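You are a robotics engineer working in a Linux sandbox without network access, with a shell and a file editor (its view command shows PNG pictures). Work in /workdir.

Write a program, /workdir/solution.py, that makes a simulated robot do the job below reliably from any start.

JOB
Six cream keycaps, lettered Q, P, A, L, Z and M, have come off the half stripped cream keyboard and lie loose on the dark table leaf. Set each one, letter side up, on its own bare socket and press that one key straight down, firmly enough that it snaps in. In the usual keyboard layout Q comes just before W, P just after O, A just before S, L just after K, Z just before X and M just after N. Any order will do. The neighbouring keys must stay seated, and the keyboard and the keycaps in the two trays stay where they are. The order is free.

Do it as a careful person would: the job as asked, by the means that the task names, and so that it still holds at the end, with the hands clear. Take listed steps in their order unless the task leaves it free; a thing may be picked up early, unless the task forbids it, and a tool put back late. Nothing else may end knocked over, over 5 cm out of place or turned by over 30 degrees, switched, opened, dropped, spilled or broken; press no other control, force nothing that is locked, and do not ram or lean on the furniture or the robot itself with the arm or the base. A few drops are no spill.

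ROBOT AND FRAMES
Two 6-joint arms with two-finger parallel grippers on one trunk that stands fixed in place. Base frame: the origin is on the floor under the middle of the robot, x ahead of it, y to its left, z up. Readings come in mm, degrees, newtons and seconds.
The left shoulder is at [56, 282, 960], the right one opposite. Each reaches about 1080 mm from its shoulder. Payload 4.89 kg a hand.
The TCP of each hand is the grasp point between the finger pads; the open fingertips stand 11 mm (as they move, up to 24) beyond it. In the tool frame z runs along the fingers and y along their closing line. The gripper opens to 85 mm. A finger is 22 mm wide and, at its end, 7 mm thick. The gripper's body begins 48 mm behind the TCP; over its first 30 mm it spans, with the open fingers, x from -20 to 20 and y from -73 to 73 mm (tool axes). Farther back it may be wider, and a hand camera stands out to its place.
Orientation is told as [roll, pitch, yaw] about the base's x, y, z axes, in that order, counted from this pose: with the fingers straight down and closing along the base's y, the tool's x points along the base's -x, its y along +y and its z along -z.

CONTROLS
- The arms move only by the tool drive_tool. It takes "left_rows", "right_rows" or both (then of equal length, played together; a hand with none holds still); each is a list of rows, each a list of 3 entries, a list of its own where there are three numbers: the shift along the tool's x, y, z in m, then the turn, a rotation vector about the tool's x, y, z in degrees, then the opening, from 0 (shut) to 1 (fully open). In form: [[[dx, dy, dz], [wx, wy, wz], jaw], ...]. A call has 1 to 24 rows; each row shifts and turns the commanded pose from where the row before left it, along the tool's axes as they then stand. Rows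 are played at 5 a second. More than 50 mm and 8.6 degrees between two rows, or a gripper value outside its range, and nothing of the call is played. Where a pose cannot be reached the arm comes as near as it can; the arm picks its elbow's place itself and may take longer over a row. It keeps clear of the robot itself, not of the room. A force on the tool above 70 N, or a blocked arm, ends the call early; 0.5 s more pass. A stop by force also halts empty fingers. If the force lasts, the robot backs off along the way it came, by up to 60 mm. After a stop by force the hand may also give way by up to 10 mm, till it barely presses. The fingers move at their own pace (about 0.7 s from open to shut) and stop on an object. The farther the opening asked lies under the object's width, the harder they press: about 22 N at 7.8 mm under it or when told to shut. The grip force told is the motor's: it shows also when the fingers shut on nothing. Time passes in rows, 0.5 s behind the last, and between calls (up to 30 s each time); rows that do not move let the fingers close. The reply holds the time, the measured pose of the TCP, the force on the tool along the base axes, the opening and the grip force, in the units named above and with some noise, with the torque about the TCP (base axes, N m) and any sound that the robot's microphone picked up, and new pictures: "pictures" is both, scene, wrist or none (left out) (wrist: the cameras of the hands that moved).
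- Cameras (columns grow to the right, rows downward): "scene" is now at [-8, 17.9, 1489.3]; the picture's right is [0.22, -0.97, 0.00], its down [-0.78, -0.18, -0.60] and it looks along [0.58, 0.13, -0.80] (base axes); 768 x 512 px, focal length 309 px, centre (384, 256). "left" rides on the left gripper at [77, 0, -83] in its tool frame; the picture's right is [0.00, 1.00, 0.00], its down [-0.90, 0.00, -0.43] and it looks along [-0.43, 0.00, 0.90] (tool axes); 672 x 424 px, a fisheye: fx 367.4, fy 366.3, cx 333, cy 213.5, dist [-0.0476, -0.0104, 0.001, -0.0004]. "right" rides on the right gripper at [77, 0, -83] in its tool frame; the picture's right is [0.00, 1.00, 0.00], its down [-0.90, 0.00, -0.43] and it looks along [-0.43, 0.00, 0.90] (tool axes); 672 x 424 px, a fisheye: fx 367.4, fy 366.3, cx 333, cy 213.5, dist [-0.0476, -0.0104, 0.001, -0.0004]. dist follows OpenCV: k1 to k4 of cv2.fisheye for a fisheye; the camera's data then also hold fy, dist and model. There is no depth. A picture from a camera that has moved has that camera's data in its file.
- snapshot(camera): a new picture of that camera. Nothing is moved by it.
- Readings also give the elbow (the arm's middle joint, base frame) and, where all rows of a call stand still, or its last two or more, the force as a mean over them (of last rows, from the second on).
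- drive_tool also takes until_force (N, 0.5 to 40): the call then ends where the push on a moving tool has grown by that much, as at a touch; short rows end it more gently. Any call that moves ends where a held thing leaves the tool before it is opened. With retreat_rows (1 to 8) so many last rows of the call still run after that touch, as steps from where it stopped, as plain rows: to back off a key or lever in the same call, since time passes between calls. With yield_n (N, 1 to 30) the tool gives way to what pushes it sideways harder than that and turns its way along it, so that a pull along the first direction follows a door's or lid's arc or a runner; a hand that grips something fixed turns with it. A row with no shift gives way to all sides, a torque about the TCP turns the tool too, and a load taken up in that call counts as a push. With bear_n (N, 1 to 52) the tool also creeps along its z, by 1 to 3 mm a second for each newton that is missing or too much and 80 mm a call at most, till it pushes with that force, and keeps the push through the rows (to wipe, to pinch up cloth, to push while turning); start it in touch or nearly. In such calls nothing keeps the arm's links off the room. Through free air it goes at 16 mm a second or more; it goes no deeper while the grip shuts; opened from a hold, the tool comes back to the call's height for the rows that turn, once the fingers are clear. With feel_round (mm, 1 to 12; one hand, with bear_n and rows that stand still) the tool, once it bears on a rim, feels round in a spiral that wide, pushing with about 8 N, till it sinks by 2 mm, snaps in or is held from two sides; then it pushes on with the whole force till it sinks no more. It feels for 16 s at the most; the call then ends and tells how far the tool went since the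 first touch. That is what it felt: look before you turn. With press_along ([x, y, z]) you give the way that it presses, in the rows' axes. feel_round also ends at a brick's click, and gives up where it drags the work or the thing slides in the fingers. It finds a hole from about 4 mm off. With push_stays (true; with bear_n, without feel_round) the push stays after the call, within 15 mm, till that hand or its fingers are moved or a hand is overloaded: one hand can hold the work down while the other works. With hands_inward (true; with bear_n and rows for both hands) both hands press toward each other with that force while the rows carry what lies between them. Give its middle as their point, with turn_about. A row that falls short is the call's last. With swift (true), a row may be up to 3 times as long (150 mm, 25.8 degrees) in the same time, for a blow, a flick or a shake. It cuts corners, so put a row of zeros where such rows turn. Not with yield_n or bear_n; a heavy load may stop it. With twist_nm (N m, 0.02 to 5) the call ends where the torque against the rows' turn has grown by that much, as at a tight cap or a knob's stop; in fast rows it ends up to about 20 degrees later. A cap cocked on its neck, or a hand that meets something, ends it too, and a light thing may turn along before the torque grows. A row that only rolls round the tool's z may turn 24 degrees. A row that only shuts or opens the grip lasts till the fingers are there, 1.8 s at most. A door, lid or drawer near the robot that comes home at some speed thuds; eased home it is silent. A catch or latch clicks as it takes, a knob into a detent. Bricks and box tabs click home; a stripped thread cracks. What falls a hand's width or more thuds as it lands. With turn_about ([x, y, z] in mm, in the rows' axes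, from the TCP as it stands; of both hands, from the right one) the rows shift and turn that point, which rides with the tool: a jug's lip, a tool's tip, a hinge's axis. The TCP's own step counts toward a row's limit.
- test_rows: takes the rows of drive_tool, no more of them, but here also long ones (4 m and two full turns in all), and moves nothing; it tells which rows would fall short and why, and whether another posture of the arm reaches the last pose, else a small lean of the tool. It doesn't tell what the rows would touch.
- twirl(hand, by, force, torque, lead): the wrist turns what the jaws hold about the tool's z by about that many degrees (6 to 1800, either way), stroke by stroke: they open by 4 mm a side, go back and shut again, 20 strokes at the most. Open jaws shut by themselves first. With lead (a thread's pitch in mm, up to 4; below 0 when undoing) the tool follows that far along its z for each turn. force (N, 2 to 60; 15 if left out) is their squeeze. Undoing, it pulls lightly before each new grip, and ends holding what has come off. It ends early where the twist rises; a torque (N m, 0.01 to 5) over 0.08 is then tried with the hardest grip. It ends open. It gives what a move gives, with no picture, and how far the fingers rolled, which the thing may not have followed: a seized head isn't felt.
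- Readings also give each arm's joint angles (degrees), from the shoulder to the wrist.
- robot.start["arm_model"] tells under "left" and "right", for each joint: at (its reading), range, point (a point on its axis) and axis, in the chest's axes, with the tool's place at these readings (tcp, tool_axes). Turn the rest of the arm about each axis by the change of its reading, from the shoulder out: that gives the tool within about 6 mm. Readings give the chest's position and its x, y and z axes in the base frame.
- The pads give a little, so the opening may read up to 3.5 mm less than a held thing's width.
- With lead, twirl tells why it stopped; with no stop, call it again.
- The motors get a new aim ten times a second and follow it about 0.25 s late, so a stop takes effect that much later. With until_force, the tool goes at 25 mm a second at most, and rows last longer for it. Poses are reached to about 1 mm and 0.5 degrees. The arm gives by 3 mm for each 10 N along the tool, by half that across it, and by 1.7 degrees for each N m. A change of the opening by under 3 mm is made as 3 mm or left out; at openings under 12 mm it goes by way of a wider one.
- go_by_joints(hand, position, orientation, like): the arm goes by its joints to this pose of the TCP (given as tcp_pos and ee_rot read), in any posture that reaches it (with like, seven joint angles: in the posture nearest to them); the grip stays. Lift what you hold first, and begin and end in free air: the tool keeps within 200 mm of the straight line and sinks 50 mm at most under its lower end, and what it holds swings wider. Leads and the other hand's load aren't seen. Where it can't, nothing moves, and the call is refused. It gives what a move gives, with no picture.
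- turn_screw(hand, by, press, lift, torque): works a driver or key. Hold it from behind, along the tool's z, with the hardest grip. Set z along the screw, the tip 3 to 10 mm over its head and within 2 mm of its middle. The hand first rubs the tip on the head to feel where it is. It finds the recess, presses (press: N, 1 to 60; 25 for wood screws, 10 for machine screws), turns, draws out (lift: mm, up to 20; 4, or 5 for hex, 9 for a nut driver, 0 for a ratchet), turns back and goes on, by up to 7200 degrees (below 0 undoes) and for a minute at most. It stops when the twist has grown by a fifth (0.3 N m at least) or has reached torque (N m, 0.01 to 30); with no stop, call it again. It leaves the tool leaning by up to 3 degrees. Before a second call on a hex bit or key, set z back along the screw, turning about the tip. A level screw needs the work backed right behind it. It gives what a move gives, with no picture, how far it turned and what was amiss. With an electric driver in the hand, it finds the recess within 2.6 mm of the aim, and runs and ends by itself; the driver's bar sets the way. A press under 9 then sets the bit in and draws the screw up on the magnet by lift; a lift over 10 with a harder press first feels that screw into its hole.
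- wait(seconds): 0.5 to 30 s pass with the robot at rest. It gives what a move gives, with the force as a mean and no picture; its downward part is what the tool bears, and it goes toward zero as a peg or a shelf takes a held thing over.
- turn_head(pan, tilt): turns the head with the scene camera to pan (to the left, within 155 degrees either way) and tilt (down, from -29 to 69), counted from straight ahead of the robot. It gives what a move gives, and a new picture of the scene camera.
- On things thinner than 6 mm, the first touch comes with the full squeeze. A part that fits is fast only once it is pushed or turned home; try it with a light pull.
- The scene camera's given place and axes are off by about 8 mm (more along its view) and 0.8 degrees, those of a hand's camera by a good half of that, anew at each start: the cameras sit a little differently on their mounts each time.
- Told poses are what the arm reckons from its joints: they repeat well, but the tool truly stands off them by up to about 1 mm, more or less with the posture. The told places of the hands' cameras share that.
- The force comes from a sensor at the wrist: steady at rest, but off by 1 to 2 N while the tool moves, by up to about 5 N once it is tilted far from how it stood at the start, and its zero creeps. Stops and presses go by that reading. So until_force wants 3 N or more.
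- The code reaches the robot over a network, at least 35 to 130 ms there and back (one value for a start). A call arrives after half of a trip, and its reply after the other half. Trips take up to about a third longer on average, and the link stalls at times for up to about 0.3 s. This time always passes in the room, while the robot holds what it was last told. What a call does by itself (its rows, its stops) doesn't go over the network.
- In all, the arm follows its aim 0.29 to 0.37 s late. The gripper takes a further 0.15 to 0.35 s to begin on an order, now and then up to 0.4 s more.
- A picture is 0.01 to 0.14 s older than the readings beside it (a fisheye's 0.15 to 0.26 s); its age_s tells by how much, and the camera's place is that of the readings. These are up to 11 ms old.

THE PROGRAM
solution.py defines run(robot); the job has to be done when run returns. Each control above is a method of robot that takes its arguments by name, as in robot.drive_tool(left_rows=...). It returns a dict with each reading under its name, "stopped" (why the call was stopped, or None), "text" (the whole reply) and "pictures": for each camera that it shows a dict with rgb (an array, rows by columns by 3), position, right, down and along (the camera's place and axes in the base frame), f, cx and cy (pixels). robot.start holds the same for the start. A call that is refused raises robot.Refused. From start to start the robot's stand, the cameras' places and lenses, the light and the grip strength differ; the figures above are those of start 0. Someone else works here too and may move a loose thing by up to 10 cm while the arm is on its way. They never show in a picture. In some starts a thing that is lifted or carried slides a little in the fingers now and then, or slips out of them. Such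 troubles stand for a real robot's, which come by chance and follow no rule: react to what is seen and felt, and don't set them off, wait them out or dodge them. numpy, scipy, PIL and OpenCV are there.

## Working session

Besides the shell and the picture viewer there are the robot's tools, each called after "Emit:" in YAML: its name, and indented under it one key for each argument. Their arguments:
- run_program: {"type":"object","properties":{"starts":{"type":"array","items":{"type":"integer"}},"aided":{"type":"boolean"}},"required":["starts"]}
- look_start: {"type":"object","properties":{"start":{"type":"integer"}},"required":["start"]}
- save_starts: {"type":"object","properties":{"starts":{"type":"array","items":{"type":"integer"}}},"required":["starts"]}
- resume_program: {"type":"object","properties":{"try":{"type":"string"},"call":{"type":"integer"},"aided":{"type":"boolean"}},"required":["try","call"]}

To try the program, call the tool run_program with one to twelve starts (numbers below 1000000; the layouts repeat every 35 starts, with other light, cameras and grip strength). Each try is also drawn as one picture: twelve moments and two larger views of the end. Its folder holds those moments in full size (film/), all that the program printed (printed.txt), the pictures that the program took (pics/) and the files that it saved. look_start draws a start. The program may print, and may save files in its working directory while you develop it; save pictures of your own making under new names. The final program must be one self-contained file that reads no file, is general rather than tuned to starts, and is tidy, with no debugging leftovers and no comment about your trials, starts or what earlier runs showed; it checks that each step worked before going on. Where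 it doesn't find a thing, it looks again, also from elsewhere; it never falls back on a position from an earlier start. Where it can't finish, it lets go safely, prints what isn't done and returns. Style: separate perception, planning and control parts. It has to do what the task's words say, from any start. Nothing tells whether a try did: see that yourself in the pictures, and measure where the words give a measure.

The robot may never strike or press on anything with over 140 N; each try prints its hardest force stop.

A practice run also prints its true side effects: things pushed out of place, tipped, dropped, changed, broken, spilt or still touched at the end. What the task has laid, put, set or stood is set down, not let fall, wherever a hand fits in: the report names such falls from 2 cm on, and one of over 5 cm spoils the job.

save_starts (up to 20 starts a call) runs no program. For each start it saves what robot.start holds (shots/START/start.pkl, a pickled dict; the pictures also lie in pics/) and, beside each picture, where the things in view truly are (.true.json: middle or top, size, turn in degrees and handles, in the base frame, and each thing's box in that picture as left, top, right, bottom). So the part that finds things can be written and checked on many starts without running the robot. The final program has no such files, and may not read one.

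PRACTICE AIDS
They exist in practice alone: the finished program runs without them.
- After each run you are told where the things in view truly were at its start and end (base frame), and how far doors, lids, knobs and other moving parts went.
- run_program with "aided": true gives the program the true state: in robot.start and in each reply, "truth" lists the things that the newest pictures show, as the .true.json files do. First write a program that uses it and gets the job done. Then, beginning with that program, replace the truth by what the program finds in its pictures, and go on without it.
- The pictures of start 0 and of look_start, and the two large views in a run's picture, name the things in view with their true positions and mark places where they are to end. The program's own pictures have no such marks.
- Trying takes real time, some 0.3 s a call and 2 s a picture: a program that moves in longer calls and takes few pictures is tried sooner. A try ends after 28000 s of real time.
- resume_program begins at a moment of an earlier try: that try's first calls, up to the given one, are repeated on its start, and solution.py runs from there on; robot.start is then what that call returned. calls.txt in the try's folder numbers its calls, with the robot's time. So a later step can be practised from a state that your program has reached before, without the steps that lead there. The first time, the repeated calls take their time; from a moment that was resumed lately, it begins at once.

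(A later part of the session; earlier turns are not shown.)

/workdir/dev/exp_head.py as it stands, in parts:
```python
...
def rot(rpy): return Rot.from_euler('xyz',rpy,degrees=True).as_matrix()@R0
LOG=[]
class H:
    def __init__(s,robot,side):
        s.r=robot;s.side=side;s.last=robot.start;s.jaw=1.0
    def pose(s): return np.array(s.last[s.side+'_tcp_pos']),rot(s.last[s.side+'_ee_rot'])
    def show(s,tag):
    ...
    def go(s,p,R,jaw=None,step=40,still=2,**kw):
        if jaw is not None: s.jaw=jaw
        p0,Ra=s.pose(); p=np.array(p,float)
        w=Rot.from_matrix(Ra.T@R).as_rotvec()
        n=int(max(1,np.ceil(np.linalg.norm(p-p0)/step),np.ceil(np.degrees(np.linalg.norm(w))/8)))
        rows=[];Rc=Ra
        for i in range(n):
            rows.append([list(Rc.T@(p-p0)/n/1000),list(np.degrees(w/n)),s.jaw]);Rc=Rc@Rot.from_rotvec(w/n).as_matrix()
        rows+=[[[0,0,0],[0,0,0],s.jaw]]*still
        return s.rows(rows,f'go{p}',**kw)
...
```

```bash
cd /workdir; python3 - <<'E'
s=open('dev/exp_head.py').read()
s=s.replace("s.jaw=1.0\n","s.jaw=1.0;s.cp,s.cR=s.pose()\n")
s=s.replace("p0,Ra=s.pose(); p=np.array(p,float)","p0,Ra=s.cp,s.cR; p=np.array(p,float);s.cp,s.cR=p,R")
open('dev/exp_head2.py','w').write(s)
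E
cat dev/exp_head2.py - > solution.py <<'E'
def run(robot):
    L=H(robot,'left');Rr=H(robot,'right')
    ky=[t for t in robot.start['truth'] if 'keyboard' in t['name']][0]['centre'][1]
    V=rot([0,0,0])
    L.go([600,400,1030],V);Rr.go([600,-400,1030],V)
    r=robot.turn_head(pan=0,tilt=42);LOG.append(('head','scene',r))
    for h,sg,caps in ((L,1,[(730,230),(790,300),(850,230)]),(Rr,-1,[(730,-230),(790,-330),(850,-230)])):
        h.go([800,ky+60*sg,1000],rot([0,-10,0]),pictures='wrist')
        for p,rpy in [([830,ky+30*sg,890],[0,-5,0]),([850,ky+30*sg,870],[0,-28,0]),([820,ky-20*sg,870],[-25*sg,-5,0]),([820,ky+70*sg,870],[25*sg,-5,0]),([820,ky+10*sg,880],[0,0,80*sg]),([820,ky+10*sg,880],[0,0,-80*sg])]:
            h.go(p,rot(rpy),pictures='wrist')
        h.go([820,ky+270*sg,960],rot([0,-5,0]),pictures='wrist')
        for x,y in caps:
            h.go([x+15,y+ky,850],V,jaw=.35,pictures='wrist')
            h.go([x,y+ky,825],V,jaw=.35,pictures='wrist')
        h.go([x,y+ky,900],V)
        h.go([600,400*sg,1030],V)
    for d in ([-.1,0,0],[-.3,.2,.2],[-.25,.55,.2]):
        r=robot.test_rows(right_rows=[[d,[0,0,0],1]]);print({k:v for k,v in r.items()})
    pickle.dump(LOG,open('log.pkl','wb'))
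E
```

```text
(no output)
```

Emit:
run_program:
  starts: [1,2,3,5,9,10]
  aided: true

```text
start 1: the program ran to its end; ended at 81 s after 38 calls; force stops 0; side effects: none; picture: runs/008_start1/film.png
truly, at the start (base frame, mm): half stripped keyboard middle [843.0, -50.0, 790.0], turned -90.0 degrees; keycap middle [730.0, -280.0, 785.0], turned -90.0 degrees; keycap middle [730.0, 180.0, 785.0], turned -90.0 degrees; keycap middle [790.0, 250.0, 785.0], turned -90.0 degrees; keycap middle [809.0, -58.0, 805.0], turned -90.0 degrees; keycap middle [827.0, -87.0, 807.0], turned -90.0 degrees; keycap middle [809.0, -39.0, 805.0], turned -90.0 degrees; keycap middle [827.0, -68.0, 807.0], turned -90.0 degrees; keycap middle [846.0, -101.0, 808.0], turned -90.0 degrees; keycap middle [790.0, -380.0, 785.0], turned -90.0 degrees; keycap middle [809.0, -20.0, 805.0], turned -90.0 degrees; keycap middle [827.0, -49.0, 807.0], turned -90.0 degrees; keycap middle [846.0, -82.0, 808.0], turned -90.0 degrees; keycap middle [827.0, -30.0, 807.0], turned -90.0 degrees; keycap middle [846.0, -63.0, 808.0], turned -90.0 degrees; keycap middle [809.0, -1.0, 805.0], turned -90.0 degrees
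truly, at the end (base frame, mm): half stripped keyboard middle [843.0, -50.0, 790.0], turned -90.0 degrees; keycap middle [730.0, -280.0, 785.0], turned -90.0 degrees; keycap middle [790.0, -380.0, 785.0], turned -90.0 degrees; keycap middle [790.0, 250.0, 785.0], turned -90.0 degrees; keycap middle [730.0, 180.0, 785.0], turned -90.0 degrees; keycap middle [850.0, -280.0, 785.0], turned -90.0 degrees; keycap middle [850.0, 180.0, 785.0], turned -90.0 degrees; keycap middle [846.0, -101.0, 808.0], turned -90.0 degrees; keycap middle [827.0, -87.0, 807.0], turned -90.0 degrees
': 'keycap', 'centre': [730.0, 180.0, 785.0], 'size': [18.0, 18.0, 10.0], 'yaw': -90.0, 'tilt': 0, 'foot_top_z': [780.0, 790.0]}, {'name': 'keycap', 'centre': [850.0, -280.0, 785.0], 'size': [18.0, 18.0, 10.0], 'yaw': -90.0, 'tilt': 0, 'foot_top_z': [780.0, 790.0]}, {'name': 'keycap', 'centre': [850.0, 180.0, 785.0], 'size': [18.0, 18.0, 10.0], 'yaw': -90.0, 'tilt': 0, 'foot_top_z': [780.0, 790.0]}, {'name': 'keycap', 'centre': [846.0, -101.0, 808.0], 'size': [18.0, 18.0, 10.0], 'yaw': -90.0, 'tilt': 5, 'foot_top_z': [803.0, 814.0]}, {'name': 'keycap', 'centre': [827.0, -87.0, 807.0], 'size': [18.0, 18.0, 10.0], 'yaw': -90.0, 'tilt': 5, 'foot_top_z': [801.0, 812.0]}], 'pictures': {}}
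{'stopped': None, 'text': 'right hand would fall short: row 1 (row 1: joint 3 at its end (1 is at the shoulder); short by 71.0 mm and 0.0 degrees; no clear posture reaches the last pose from here; it does with the tool turned by [21.0, -21.0, 0.0] degrees about the base axes)', 'right hand would fall short': 'row 1 (row 1: joint 3 at its end (1 is at the shoulder); short by 71.0 mm and 0.0 degrees; no clear posture reaches the last pose from here; it does with the tool turned by [21.0, -21.0, 0.0] degrees about the base axes)', 'truth': [{'name': 'half stripped keyboard', 'centre': [843.0, -50.0, 790.0], 'size': [296.0, 143.0, 29.0], 'yaw': -90.0, 'tilt': 5, 'foot_top_z': [769.0, 811.0]}, {'name': 'keycap', 'centre': [730.0, -280.0, 785.0], 'size': [18.0, 18.0, 10.0], 'yaw': -90.0, 'tilt': 0, 'foot_top_z': [780.0, 790.0]}, {'name': 'keycap', 'centre': [790.0, -380.0, 785.0], 'size': [18.0, 18.0, 10.0], 'yaw': -90.0, 'tilt': 0, 'foot_top_z': [780.0, 790.0]}, {'name': 'keycap', 'centre': [790.0, 250.0, 785.0], 'size': [18.0, 18.0, 10.0], 'yaw': -90.0, 'tilt': 0, 'foot_top_z': [780.0, 790.0]}, {'name': 'keycap', 'centre': [730.0, 180.0, 785.0], 'size': [18.0, 18.0, 10.0], 'yaw': -90.0, 'tilt': 0, 'foot_top_z': [780.0, 790.0]}, {'name': 'keycap', 'centre': [850.0, -280.0, 785.0], 'size': [18.0, 18.0, 10.0], 'yaw': -90.0, 'tilt': 0, 'foot_top_z': [780.0, 790.0]}, {'name': 'keycap', 'centre': [850.0, 180.0, 785.0], 'size': [18.0, 18.0, 10.0], 'yaw': -90.0, 'tilt': 0, 'foot_top_z': [780.0, 790.0]}, {'name': 'keycap', 'centre': [846.0, -101.0, 808.0], 'size': [18.0, 18.0, 10.0], 'yaw': -90.0, 'tilt': 5, 'foot_top_z': [803.0, 814.0]}, {'name': 'keycap', 'centre': [827.0, -87.0, 807.0], 'size': [18.0, 18.0, 10.0], 'yaw': -90.0, 'tilt': 5, 'foot_top_z': [801.0, 812.0]}], 'pictures':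 {}}

start 2: the program ran to its end; ended at 82 s after 38 calls; force stops 0; side effects: none; picture: runs/008_start2/film.png
truly, at the start (base frame, mm): half stripped keyboard middle [843.0, 0.0, 790.0], turned -90.0 degrees; keycap middle [730.0, -230.0, 785.0], turned -90.0 degrees; keycap middle [730.0, 230.0, 785.0], turned -90.0 degrees; keycap middle [790.0, -330.0, 785.0], turned -90.0 degrees; keycap middle [790.0, 300.0, 785.0], turned -90.0 degrees; keycap middle [850.0, -230.0, 785.0], turned -90.0 degrees; keycap middle [809.0, 68.0, 805.0], turned -90.0 degrees; keycap middle [827.0, -37.0, 807.0], turned -90.0 degrees; keycap middle [809.0, -8.0, 805.0], turned -90.0 degrees; keycap middle [827.0, 77.0, 807.0], turned -90.0 degrees; keycap middle [809.0, 49.0, 805.0], turned -90.0 degrees; keycap middle [846.0, -51.0, 808.0], turned -90.0 degrees; keycap middle [850.0, 230.0, 785.0], turned -90.0 degrees; keycap middle [827.0, -18.0, 807.0], turned -90.0 degrees; keycap middle [809.0, 11.0, 805.0], turned -90.0 degrees; keycap middle [846.0, 82.0, 808.0], turned -90.0 degrees
truly, at the end (base frame, mm): half stripped keyboard middle [843.0, 0.0, 790.0], turned -90.0 degrees; keycap middle [790.0, -330.0, 785.0], turned -90.0 degrees; keycap middle [730.0, -230.0, 785.0], turned -90.0 degrees; keycap middle [730.0, 230.0, 785.0], turned -90.0 degrees; keycap middle [790.0, 300.0, 785.0], turned -90.0 degrees; keycap middle [850.0, -230.0, 785.0], turned -90.0 degrees; keycap middle [850.0, 230.0, 785.0], turned -90.0 degrees
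ped keyboard', 'centre': [843.0, 0.0, 790.0], 'size': [296.0, 143.0, 29.0], 'yaw': -90.0, 'tilt': 5, 'foot_top_z': [769.0, 811.0]}, {'name': 'keycap', 'centre': [790.0, -330.0, 785.0], 'size': [18.0, 18.0, 10.0], 'yaw': -90.0, 'tilt': 0, 'foot_top_z': [780.0, 790.0]}, {'name': 'keycap', 'centre': [730.0, -230.0, 785.0], 'size': [18.0, 18.0, 10.0], 'yaw': -90.0, 'tilt': 0, 'foot_top_z': [780.0, 790.0]}, {'name': 'keycap', 'centre': [730.0, 230.0, 785.0], 'size': [18.0, 18.0, 10.0], 'yaw': -90.0, 'tilt': 0, 'foot_top_z': [780.0, 790.0]}, {'name': 'keycap', 'centre': [790.0, 300.0, 785.0], 'size': [18.0, 18.0, 10.0], 'yaw': -90.0, 'tilt': 0, 'foot_top_z': [780.0, 790.0]}, {'name': 'keycap', 'centre': [850.0, -230.0, 785.0], 'size': [18.0, 18.0, 10.0], 'yaw': -90.0, 'tilt': 0, 'foot_top_z': [780.0, 790.0]}, {'name': 'keycap', 'centre': [850.0, 230.0, 785.0], 'size': [18.0, 18.0, 10.0], 'yaw': -90.0, 'tilt': 0, 'foot_top_z': [780.0, 790.0]}], 'pictures': {}}
{'stopped': None, 'text': 'right hand would fall short: row 1 (row 1: joint 3 at its end (1 is at the shoulder); short by 71.0 mm and 0.0 degrees; no clear posture reaches the last pose from here; it does with the tool turned by [21.0, -21.0, 0.0] degrees about the base axes)', 'right hand would fall short': 'row 1 (row 1: joint 3 at its end (1 is at the shoulder); short by 71.0 mm and 0.0 degrees; no clear posture reaches the last pose from here; it does with the tool turned by [21.0, -21.0, 0.0] degrees about the base axes)', 'truth': [{'name': 'half stripped keyboard', 'centre': [843.0, 0.0, 790.0], 'size': [296.0, 143.0, 29.0], 'yaw': -90.0, 'tilt': 5, 'foot_top_z': [769.0, 811.0]}, {'name': 'keycap', 'centre': [790.0, -330.0, 785.0], 'size': [18.0, 18.0, 10.0], 'yaw': -90.0, 'tilt': 0, 'foot_top_z': [780.0, 790.0]},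 {'name': 'keycap', 'centre': [730.0, -230.0, 785.0], 'size': [18.0, 18.0, 10.0], 'yaw': -90.0, 'tilt': 0, 'foot_top_z': [780.0, 790.0]}, {'name': 'keycap', 'centre': [730.0, 230.0, 785.0], 'size': [18.0, 18.0, 10.0], 'yaw': -90.0, 'tilt': 0, 'foot_top_z': [780.0, 790.0]}, {'name': 'keycap', 'centre': [790.0, 300.0, 785.0], 'size': [18.0, 18.0, 10.0], 'yaw': -90.0, 'tilt': 0, 'foot_top_z': [780.0, 790.0]}, {'name': 'keycap', 'centre': [850.0, -230.0, 785.0], 'size': [18.0, 18.0, 10.0], 'yaw': -90.0, 'tilt': 0, 'foot_top_z': [780.0, 790.0]}, {'name': 'keycap', 'centre': [850.0, 230.0, 785.0], 'size': [18.0, 18.0, 10.0], 'yaw': -90.0, 'tilt': 0, 'foot_top_z': [780.0, 790.0]}], 'pictures': {}}

start 3: the program ran to its end; ended at 80 s after 38 calls; force stops 0; side effects: none; picture: runs/008_start3/film.png
truly, at the start (base frame, mm): half stripped keyboard middle [843.0, 50.0, 790.0], turned -90.0 degrees; keycap middle [730.0, -180.0, 785.0], turned -90.0 degrees; keycap middle [730.0, 280.0, 785.0], turned -90.0 degrees; keycap middle [790.0, -280.0, 785.0], turned -90.0 degrees; keycap middle [850.0, -180.0, 785.0], turned -90.0 degrees; keycap middle [790.0, 350.0, 785.0], turned -90.0 degrees; keycap middle [809.0, 118.0, 805.0], turned -90.0 degrees; keycap middle [809.0, 99.0, 805.0], turned -90.0 degrees; keycap middle [827.0, 127.0, 807.0], turned -90.0 degrees; keycap middle [809.0, 80.0, 805.0], turned -90.0 degrees; keycap middle [827.0, 108.0, 807.0], turned -90.0 degrees; keycap middle [846.0, 132.0, 808.0], turned -90.0 degrees; keycap middle [850.0, 280.0, 785.0], turned -90.0 degrees; keycap middle [827.0, 89.0, 807.0], turned -90.0 degrees; keycap middle [827.0, 13.0, 807.0], turned -90.0 degrees; keycap middle [809.0, 61.0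, 805.0], turned -90.0 degrees
truly, at the end (base frame, mm): half stripped keyboard middle [843.0, 50.0, 790.0], turned -90.0 degrees; keycap middle [730.0, 280.0, 785.0], turned -90.0 degrees; keycap middle [790.0, 350.0, 785.0], turned -90.0 degrees; keycap middle [730.0, -180.0, 785.0], turned -90.0 degrees; keycap middle [850.0, 280.0, 785.0], turned -90.0 degrees; keycap middle [850.0, -180.0, 785.0], turned -90.0 degrees; keycap middle [809.0, 118.0, 805.0], turned -90.0 degrees; keycap middle [827.0, 127.0, 807.0], turned -90.0 degrees; keycap middle [846.0, 132.0, 808.0], turned -90.0 degrees; keycap middle [809.0, 99.0, 805.0], turned -90.0 degrees; keycap middle [827.0, 108.0, 807.0], turned -90.0 degrees; keycap middle [846.0, 113.0, 808.0], turned -90.0 degrees; keycap middle [809.0, 80.0, 805.0], turned -90.0 degrees; keycap middle [827.0, 89.0, 807.0], turned -90.0 degrees
 by 71.0 mm and 0.0 degrees; no clear posture reaches the last pose from here; it does with the tool turned by [21.0, -21.0, 0.0] degrees about the base axes)', 'right hand would fall short': 'row 1 (row 1: joint 3 at its end (1 is at the shoulder); short by 71.0 mm and 0.0 degrees; no clear posture reaches the last pose from here; it does with the tool turned by [21.0, -21.0, 0.0] degrees about the base axes)', 'truth': [{'name': 'half stripped keyboard', 'centre': [843.0, 50.0, 790.0], 'size': [296.0, 143.0, 29.0], 'yaw': -90.0, 'tilt': 5, 'foot_top_z': [769.0, 811.0]}, {'name': 'keycap', 'centre': [730.0, 280.0, 785.0], 'size': [18.0, 18.0, 10.0], 'yaw': -90.0, 'tilt': 0, 'foot_top_z': [780.0, 790.0]}, {'name': 'keycap', 'centre': [790.0, 350.0, 785.0], 'size': [18.0, 18.0, 10.0], 'yaw': -90.0, 'tilt': 0, 'foot_top_z': [780.0, 790.0]}, {'name': 'keycap', 'centre': [790.0, -280.0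, 785.0], 'size': [18.0, 18.0, 10.0], 'yaw': -90.0, 'tilt': 0, 'foot_top_z': [780.0, 790.0]}, {'name': 'keycap', 'centre': [730.0, -180.0, 785.0], 'size': [18.0, 18.0, 10.0], 'yaw': -90.0, 'tilt': 0, 'foot_top_z': [780.0, 790.0]}, {'name': 'keycap', 'centre': [850.0, 280.0, 785.0], 'size': [18.0, 18.0, 10.0], 'yaw': -90.0, 'tilt': 0, 'foot_top_z': [780.0, 790.0]}, {'name': 'keycap', 'centre': [850.0, -180.0, 785.0], 'size': [18.0, 18.0, 10.0], 'yaw': -90.0, 'tilt': 0, 'foot_top_z': [780.0, 790.0]}, {'name': 'keycap', 'centre': [809.0, 118.0, 805.0], 'size': [18.0, 18.0, 10.0], 'yaw': -90.0, 'tilt': 5, 'foot_top_z': [799.0, 811.0]}, {'name': 'keycap', 'centre': [827.0, 127.0, 807.0], 'size': [18.0, 18.0, 10.0], 'yaw': -90.0, 'tilt': 5, 'foot_top_z': [801.0, 812.0]}, {'name': 'keycap', 'centre': [846.0, 132.0, 808.0], 'size': [18.0, 18.0, 10.0], 'yaw': -90.0, 'tilt': 5, 'foot_top_z': [803.0, 814.0]}, {'name': 'keycap', 'centre': [809.0, 99.0, 805.0], 'size': [18.0, 18.0, 10.0], 'yaw': -90.0, 'tilt': 5, 'foot_top_z': [799.0, 811.0]}, {'name': 'keycap', 'centre': [827.0, 108.0, 807.0], 'size': [18.0, 18.0, 10.0], 'yaw': -90.0, 'tilt': 5, 'foot_top_z': [801.0, 812.0]}, {'name': 'keycap', 'centre': [846.0, 113.0, 808.0], 'size': [18.0, 18.0, 10.0], 'yaw': -90.0, 'tilt': 5, 'foot_top_z': [803.0, 814.0]}, {'name': 'keycap', 'centre': [809.0, 80.0, 805.0], 'size': [18.0, 18.0, 10.0], 'yaw': -90.0, 'tilt': 5, 'foot_top_z': [799.0, 811.0]}, {'name': 'keycap', 'centre': [827.0, 89.0, 807.0], 'size': [18.0, 18.0, 10.0], 'yaw': -90.0, 'tilt': 5, 'foot_top_z': [801.0, 812.0]}], 'pictures': {}}

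start 5: the program ran to its end; ended at 85 s after 38 calls; force stops 0; side effects: none; picture: runs/008_start5/film.png
truly, at the start (base frame, mm): half stripped keyboard middle [843.0, 0.0, 790.0], turned -90.0 degrees; keycap middle [730.0, -230.0, 785.0], turned -90.0 degrees; keycap middle [730.0, 230.0, 785.0], turned -90.0 degrees; keycap middle [790.0, -330.0, 785.0], turned -90.0 degrees; keycap middle [850.0, -230.0, 785.0], turned -90.0 degrees; keycap middle [809.0, 68.0, 805.0], turned -90.0 degrees; keycap middle [790.0, 300.0, 785.0], turned -90.0 degrees; keycap middle [809.0, 49.0, 805.0], turned -90.0 degrees; keycap middle [827.0, 77.0, 807.0], turned -90.0 degrees; keycap middle [809.0, 30.0, 805.0], turned -90.0 degrees; keycap middle [827.0, 58.0, 807.0], turned -90.0 degrees; keycap middle [846.0, 82.0, 808.0], turned -90.0 degrees; keycap middle [827.0, 39.0, 807.0], turned -90.0 degrees; keycap middle [809.0, 11.0, 805.0], turned -90.0 degrees; keycap middle [827.0, -37.0, 807.0], turned -90.0 degrees; keycap middle [846.0, -51.0, 808.0], turned -90.0 degrees
truly, at the end (base frame, mm): half stripped keyboard middle [843.0, 0.0, 790.0], turned -90.0 degrees; keycap middle [790.0, -330.0, 785.0], turned -90.0 degrees; keycap middle [730.0, -230.0, 785.0], turned -90.0 degrees; keycap middle [730.0, 230.0, 785.0], turned -90.0 degrees; keycap middle [790.0, 300.0, 785.0], turned -90.0 degrees; keycap middle [850.0, -230.0, 785.0], turned -90.0 degrees; keycap middle [850.0, 230.0, 785.0], turned -90.0 degrees
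ped keyboard', 'centre': [843.0, 0.0, 790.0], 'size': [296.0, 143.0, 29.0], 'yaw': -90.0, 'tilt': 5, 'foot_top_z': [769.0, 811.0]}, {'name': 'keycap', 'centre': [790.0, -330.0, 785.0], 'size': [18.0, 18.0, 10.0], 'yaw': -90.0, 'tilt': 0, 'foot_top_z': [780.0, 790.0]}, {'name': 'keycap', 'centre': [730.0, -230.0, 785.0], 'size': [18.0, 18.0, 10.0], 'yaw': -90.0, 'tilt': 0, 'foot_top_z': [780.0, 790.0]}, {'name': 'keycap', 'centre': [730.0, 230.0, 785.0], 'size': [18.0, 18.0, 10.0], 'yaw': -90.0, 'tilt': 0, 'foot_top_z': [780.0, 790.0]}, {'name': 'keycap', 'centre': [790.0, 300.0, 785.0], 'size': [18.0, 18.0, 10.0], 'yaw': -90.0, 'tilt': 0, 'foot_top_z': [780.0, 790.0]}, {'name': 'keycap', 'centre': [850.0, -230.0, 785.0], 'size': [18.0, 18.0, 10.0], 'yaw': -90.0, 'tilt': 0, 'foot_top_z': [780.0, 790.0]}, {'name': 'keycap', 'centre': [850.0, 230.0, 785.0], 'size': [18.0, 18.0, 10.0], 'yaw': -90.0, 'tilt': 0, 'foot_top_z': [780.0, 790.0]}], 'pictures': {}}
{'stopped': None, 'text': 'right hand would fall short: row 1 (row 1: joint 3 at its end (1 is at the shoulder); short by 71.0 mm and 0.0 degrees; no clear posture reaches the last pose from here; it does with the tool turned by [21.0, -21.0, 0.0] degrees about the base axes)', 'right hand would fall short': 'row 1 (row 1: joint 3 at its end (1 is at the shoulder); short by 71.0 mm and 0.0 degrees; no clear posture reaches the last pose from here; it does with the tool turned by [21.0, -21.0, 0.0] degrees about the base axes)', 'truth': [{'name': 'half stripped keyboard', 'centre': [843.0, 0.0, 790.0], 'size': [296.0, 143.0, 29.0], 'yaw': -90.0, 'tilt': 5, 'foot_top_z': [769.0, 811.0]}, {'name': 'keycap', 'centre': [790.0, -330.0, 785.0], 'size': [18.0, 18.0, 10.0], 'yaw': -90.0, 'tilt': 0, 'foot_top_z': [780.0, 790.0]},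 {'name': 'keycap', 'centre': [730.0, -230.0, 785.0], 'size': [18.0, 18.0, 10.0], 'yaw': -90.0, 'tilt': 0, 'foot_top_z': [780.0, 790.0]}, {'name': 'keycap', 'centre': [730.0, 230.0, 785.0], 'size': [18.0, 18.0, 10.0], 'yaw': -90.0, 'tilt': 0, 'foot_top_z': [780.0, 790.0]}, {'name': 'keycap', 'centre': [790.0, 300.0, 785.0], 'size': [18.0, 18.0, 10.0], 'yaw': -90.0, 'tilt': 0, 'foot_top_z': [780.0, 790.0]}, {'name': 'keycap', 'centre': [850.0, -230.0, 785.0], 'size': [18.0, 18.0, 10.0], 'yaw': -90.0, 'tilt': 0, 'foot_top_z': [780.0, 790.0]}, {'name': 'keycap', 'centre': [850.0, 230.0, 785.0], 'size': [18.0, 18.0, 10.0], 'yaw': -90.0, 'tilt': 0, 'foot_top_z': [780.0, 790.0]}], 'pictures': {}}

start 9: the program ran to its end; ended at 78 s after 38 calls; force stops 0; side effects: none; picture: runs/008_start9/film.png
truly, at the start (base frame, mm): half stripped keyboard middle [843.0, 50.0, 790.0], turned -90.0 degrees; keycap middle [730.0, 280.0, 785.0], turned -90.0 degrees; keycap middle [730.0, -180.0, 785.0], turned -90.0 degrees; keycap middle [790.0, -280.0, 785.0], turned -90.0 degrees; keycap middle [809.0, 118.0, 805.0], turned -90.0 degrees; keycap middle [809.0, 99.0, 805.0], turned -90.0 degrees; keycap middle [827.0, 127.0, 807.0], turned -90.0 degrees; keycap middle [790.0, 350.0, 785.0], turned -90.0 degrees; keycap middle [809.0, 80.0, 805.0], turned -90.0 degrees; keycap middle [827.0, 108.0, 807.0], turned -90.0 degrees; keycap middle [846.0, 132.0, 808.0], turned -90.0 degrees; keycap middle [827.0, 89.0, 807.0], turned -90.0 degrees; keycap middle [809.0, 61.0, 805.0], turned -90.0 degrees; keycap middle [846.0, 113.0, 808.0], turned -90.0 degrees; keycap middle [827.0, 70.0, 807.0], turned -90.0 degrees; keycap middle [809.0, 42.0, 805.0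], turned -90.0 degrees
truly, at the end (base frame, mm): half stripped keyboard middle [843.0, 50.0, 790.0], turned -90.0 degrees; keycap middle [730.0, 280.0, 785.0], turned -90.0 degrees; keycap middle [790.0, 350.0, 785.0], turned -90.0 degrees; keycap middle [790.0, -280.0, 785.0], turned -90.0 degrees; keycap middle [730.0, -180.0, 785.0], turned -90.0 degrees; keycap middle [850.0, 280.0, 785.0], turned -90.0 degrees; keycap middle [850.0, -180.0, 785.0], turned -90.0 degrees; keycap middle [809.0, 118.0, 805.0], turned -90.0 degrees; keycap middle [827.0, 127.0, 807.0], turned -90.0 degrees; keycap middle [846.0, 132.0, 808.0], turned -90.0 degrees; keycap middle [809.0, 99.0, 805.0], turned -90.0 degrees; keycap middle [827.0, 108.0, 807.0], turned -90.0 degrees; keycap middle [846.0, 113.0, 808.0], turned -90.0 degrees; keycap middle [809.0, 80.0, 805.0], turned -90.0 degrees; keycap middle [827.0, 89.0, 807.0], turned -90.0 degrees
 by 71.0 mm and 0.0 degrees; no clear posture reaches the last pose from here; it does with the tool turned by [21.0, -21.0, 0.0] degrees about the base axes)', 'right hand would fall short': 'row 1 (row 1: joint 3 at its end (1 is at the shoulder); short by 71.0 mm and 0.0 degrees; no clear posture reaches the last pose from here; it does with the tool turned by [21.0, -21.0, 0.0] degrees about the base axes)', 'truth': [{'name': 'half stripped keyboard', 'centre': [843.0, 50.0, 790.0], 'size': [296.0, 143.0, 29.0], 'yaw': -90.0, 'tilt': 5, 'foot_top_z': [769.0, 811.0]}, {'name': 'keycap', 'centre': [730.0, 280.0, 785.0], 'size': [18.0, 18.0, 10.0], 'yaw': -90.0, 'tilt': 0, 'foot_top_z': [780.0, 790.0]}, {'name': 'keycap', 'centre': [790.0, 350.0, 785.0], 'size': [18.0, 18.0, 10.0], 'yaw': -90.0, 'tilt': 0, 'foot_top_z': [780.0,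 790.0]}, {'name': 'keycap', 'centre': [790.0, -280.0, 785.0], 'size': [18.0, 18.0, 10.0], 'yaw': -90.0, 'tilt': 0, 'foot_top_z': [780.0, 790.0]}, {'name': 'keycap', 'centre': [730.0, -180.0, 785.0], 'size': [18.0, 18.0, 10.0], 'yaw': -90.0, 'tilt': 0, 'foot_top_z': [780.0, 790.0]}, {'name': 'keycap', 'centre': [850.0, 280.0, 785.0], 'size': [18.0, 18.0, 10.0], 'yaw': -90.0, 'tilt': 0, 'foot_top_z': [780.0, 790.0]}, {'name': 'keycap', 'centre': [850.0, -180.0, 785.0], 'size': [18.0, 18.0, 10.0], 'yaw': -90.0, 'tilt': 0, 'foot_top_z': [780.0, 790.0]}, {'name': 'keycap', 'centre': [809.0, 118.0, 805.0], 'size': [18.0, 18.0, 10.0], 'yaw': -90.0, 'tilt': 5, 'foot_top_z': [799.0, 811.0]}, {'name': 'keycap', 'centre': [827.0, 127.0, 807.0], 'size': [18.0, 18.0, 10.0], 'yaw': -90.0, 'tilt': 5, 'foot_top_z': [801.0, 812.0]}, {'name': 'keycap', 'centre': [846.0, 132.0, 808.0], 'size': [18.0, 18.0, 10.0], 'yaw': -90.0, 'tilt': 5, 'foot_top_z': [803.0, 814.0]}, {'name': 'keycap', 'centre': [809.0, 99.0, 805.0], 'size': [18.0, 18.0, 10.0], 'yaw': -90.0, 'tilt': 5, 'foot_top_z': [799.0, 811.0]}, {'name': 'keycap', 'centre': [827.0, 108.0, 807.0], 'size': [18.0, 18.0, 10.0], 'yaw': -90.0, 'tilt': 5, 'foot_top_z': [801.0, 812.0]}, {'name': 'keycap', 'centre': [846.0, 113.0, 808.0], 'size': [18.0, 18.0, 10.0], 'yaw': -90.0, 'tilt': 5, 'foot_top_z': [803.0, 814.0]}, {'name': 'keycap', 'centre': [809.0, 80.0, 805.0], 'size': [18.0, 18.0, 10.0], 'yaw': -90.0, 'tilt': 5, 'foot_top_z': [799.0, 811.0]}, {'name': 'keycap', 'centre': [827.0, 89.0, 807.0], 'size': [18.0, 18.0, 10.0], 'yaw': -90.0, 'tilt': 5, 'foot_top_z': [801.0, 812.0]}], 'pictures': {}}

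start 10: the program ran to its end; ended at 80 s after 38 calls; force stops 0; side effects: none; picture: runs/008_start10/film.png
truly, at the start (base frame, mm): half stripped keyboard middle [843.0, -50.0, 790.0], turned -90.0 degrees; keycap middle [730.0, 180.0, 785.0], turned -90.0 degrees; keycap middle [730.0, -280.0, 785.0], turned -90.0 degrees; keycap middle [790.0, 250.0, 785.0], turned -90.0 degrees; keycap middle [790.0, -380.0, 785.0], turned -90.0 degrees; keycap middle [850.0, -280.0, 785.0], turned -90.0 degrees; keycap middle [850.0, 180.0, 785.0], turned -90.0 degrees; keycap middle [809.0, 18.0, 805.0], turned -90.0 degrees; keycap middle [827.0, 27.0, 807.0], turned -90.0 degrees; keycap middle [809.0, -1.0, 805.0], turned -90.0 degrees; keycap middle [827.0, -87.0, 807.0], turned -90.0 degrees; keycap middle [846.0, 32.0, 808.0], turned -90.0 degrees; keycap middle [846.0, -101.0, 808.0], turned -90.0 degrees; keycap middle [827.0, 8.0, 807.0], turned -90.0 degrees; keycap middle [809.0, -58.0, 805.0], turned -90.0 degrees; keycap middle [809.0, -20.0, 805.0], turned -90.0 degrees
truly, at the end (base frame, mm): half stripped keyboard middle [843.0, -50.0, 790.0], turned -90.0 degrees; keycap middle [730.0, -280.0, 785.0], turned -90.0 degrees; keycap middle [790.0, -380.0, 785.0], turned -90.0 degrees; keycap middle [790.0, 250.0, 785.0], turned -90.0 degrees; keycap middle [730.0, 180.0, 785.0], turned -90.0 degrees; keycap middle [850.0, 180.0, 785.0], turned -90.0 degrees; keycap middle [846.0, -101.0, 808.0], turned -90.0 degrees; keycap middle [827.0, -87.0, 807.0], turned -90.0 degrees
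': 'keycap', 'centre': [730.0, 180.0, 785.0], 'size': [18.0, 18.0, 10.0], 'yaw': -90.0, 'tilt': 0, 'foot_top_z': [780.0, 790.0]}, {'name': 'keycap', 'centre': [850.0, -280.0, 785.0], 'size': [18.0, 18.0, 10.0], 'yaw': -90.0, 'tilt': 0, 'foot_top_z': [780.0, 790.0]}, {'name': 'keycap', 'centre': [850.0, 180.0, 785.0], 'size': [18.0, 18.0, 10.0], 'yaw': -90.0, 'tilt': 0, 'foot_top_z': [780.0, 790.0]}, {'name': 'keycap', 'centre': [846.0, -101.0, 808.0], 'size': [18.0, 18.0, 10.0], 'yaw': -90.0, 'tilt': 5, 'foot_top_z': [803.0, 814.0]}, {'name': 'keycap', 'centre': [827.0, -87.0, 807.0], 'size': [18.0, 18.0, 10.0], 'yaw': -90.0, 'tilt': 5, 'foot_top_z': [801.0, 812.0]}], 'pictures': {}}
{'stopped': None, 'text': 'right hand would fall short: row 1 (row 1: joint 3 at its end (1 is at the shoulder); short by 71.0 mm and 0.0 degrees; no clear posture reaches the last pose from here; it does with the tool turned by [21.0, -21.0, 0.0] degrees about the base axes)', 'right hand would fall short': 'row 1 (row 1: joint 3 at its end (1 is at the shoulder); short by 71.0 mm and 0.0 degrees; no clear posture reaches the last pose from here; it does with the tool turned by [21.0, -21.0, 0.0] degrees about the base axes)', 'truth': [{'name': 'half stripped keyboard', 'centre': [843.0, -50.0, 790.0], 'size': [296.0, 143.0, 29.0], 'yaw': -90.0, 'tilt': 5, 'foot_top_z': [769.0, 811.0]}, {'name': 'keycap', 'centre': [730.0, -280.0, 785.0], 'size': [18.0, 18.0, 10.0], 'yaw': -90.0, 'tilt': 0, 'foot_top_z': [780.0, 790.0]}, {'name': 'keycap', 'centre': [790.0, -380.0, 785.0], 'size': [18.0, 18.0, 10.0], 'yaw': -90.0, 'tilt': 0, 'foot_top_z': [780.0, 790.0]}, {'name': 'keycap', 'centre': [790.0, 250.0, 785.0], 'size': [18.0, 18.0, 10.0], 'yaw': -90.0, 'tilt': 0, 'foot_top_z': [780.0, 790.0]},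 {'name': 'keycap', 'centre': [730.0, 180.0, 785.0], 'size': [18.0, 18.0, 10.0], 'yaw': -90.0, 'tilt': 0, 'foot_top_z': [780.0, 790.0]}, {'name': 'keycap', 'centre': [850.0, -280.0, 785.0], 'size': [18.0, 18.0, 10.0], 'yaw': -90.0, 'tilt': 0, 'foot_top_z': [780.0, 790.0]}, {'name': 'keycap', 'centre': [850.0, 180.0, 785.0], 'size': [18.0, 18.0, 10.0], 'yaw': -90.0, 'tilt': 0, 'foot_top_z': [780.0, 790.0]}, {'name': 'keycap', 'centre': [846.0, -101.0, 808.0], 'size': [18.0, 18.0, 10.0], 'yaw': -90.0, 'tilt': 5, 'foot_top_z': [803.0, 814.0]}, {'name': 'keycap', 'centre': [827.0, -87.0, 807.0], 'size': [18.0, 18.0, 10.0], 'yaw': -90.0, 'tilt': 5, 'foot_top_z': [801.0, 812.0]}], 'pictures': {}}
```

```bash
cd /workdir; cat > dev/t4.py <<'E'
import pickle,cv2,numpy as np,re
np.set_printoptions(suppress=True,precision=2,linewidth=150)
rows=[]
for s in (1,2,3,5,9,10):
    l=pickle.load(open(f'runs/008_start{s}/log.pkl','rb'))
    e={'left':[],'right':[]}
    for t,h,r in l:
        if t.startswith('go'):
            p=np.array([float(x) for x in t[3:-1].split()]);e[h].append(np.array(r[h+'_tcp_pos'])-p)
            if 'reach' in r['text']: print(s,t,h,'reach')
    for h in e: print(s,h,np.median(e[h],0),np.std(e[h],0),abs(np.array(e[h])-np.median(e[h],0)).max(0))
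    pics=[r['pictures'][h]['rgb'] for t,h,r in l if r.get('pictures')]
    rows.append(np.hstack([cv2.resize(pics[0],(448,283))]+[cv2.resize(pics[i][::-1,::-1],(448,283)) for i in (1,8,22)]))
cv2.imwrite('dev/m.png',np.vstack(rows)[...,::-1])
E
python3 dev/t4.py; grep -o "^{'stopped': None, 'text': '[^']*'" runs/008_start1/printed.txt | cut -c1-150
```

```text
1 left [ 0.1 -0.9  0. ] [0.24 0.39 0.39] [0.5 0.9 0.8]
1 right [0.8 0.3 0.1] [0.36 0.38 0.46] [0.7 0.7 1.3]
2 left [-0.1 -0.6  0. ] [0.26 0.34 0.29] [0.5 0.5 0.7]
2 right [0.3 0.5 0. ] [0.28 0.32 0.36] [0.5 0.6 1. ]
3 left [ 0.  -0.2  0. ] [0.24 0.31 0.38] [0.6 0.6 1.1]
3 right [0.  1.2 0. ] [0.36 0.56 0.34] [0.8 1.6 1. ]
5 left [ 0.1 -0.3 -0.4] [0.23 0.43 0.35] [0.5 1.  0.7]
5 right [ 0.2  0.4 -0.2] [0.3  0.23 0.33] [0.8 0.5 0.9]
9 left [-0.2 -0.4  0.1] [0.36 0.31 0.31] [0.6 0.6 0.8]
9 right [ 0.5  0.8 -0.1] [0.36 0.38 0.42] [0.8 0.8 0.6]
10 left [ 0.  -0.6  0.1] [0.3  0.34 0.4 ] [0.7 0.8 1. ]
10 right [ 0.1  0.3 -0.2] [0.29 0.3  0.38] [0.6 0.8 0.7]
{'stopped': None, 'text': 'every row is in reach'
{'stopped': None, 'text': 'every row is in reach'
{'stopped': None, 'text': 'right hand would fall short: row 1 (row 1: joint 3 at its end (1 is at the shoulder); short by 71.0 mm and 0.0 degrees; no 
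```

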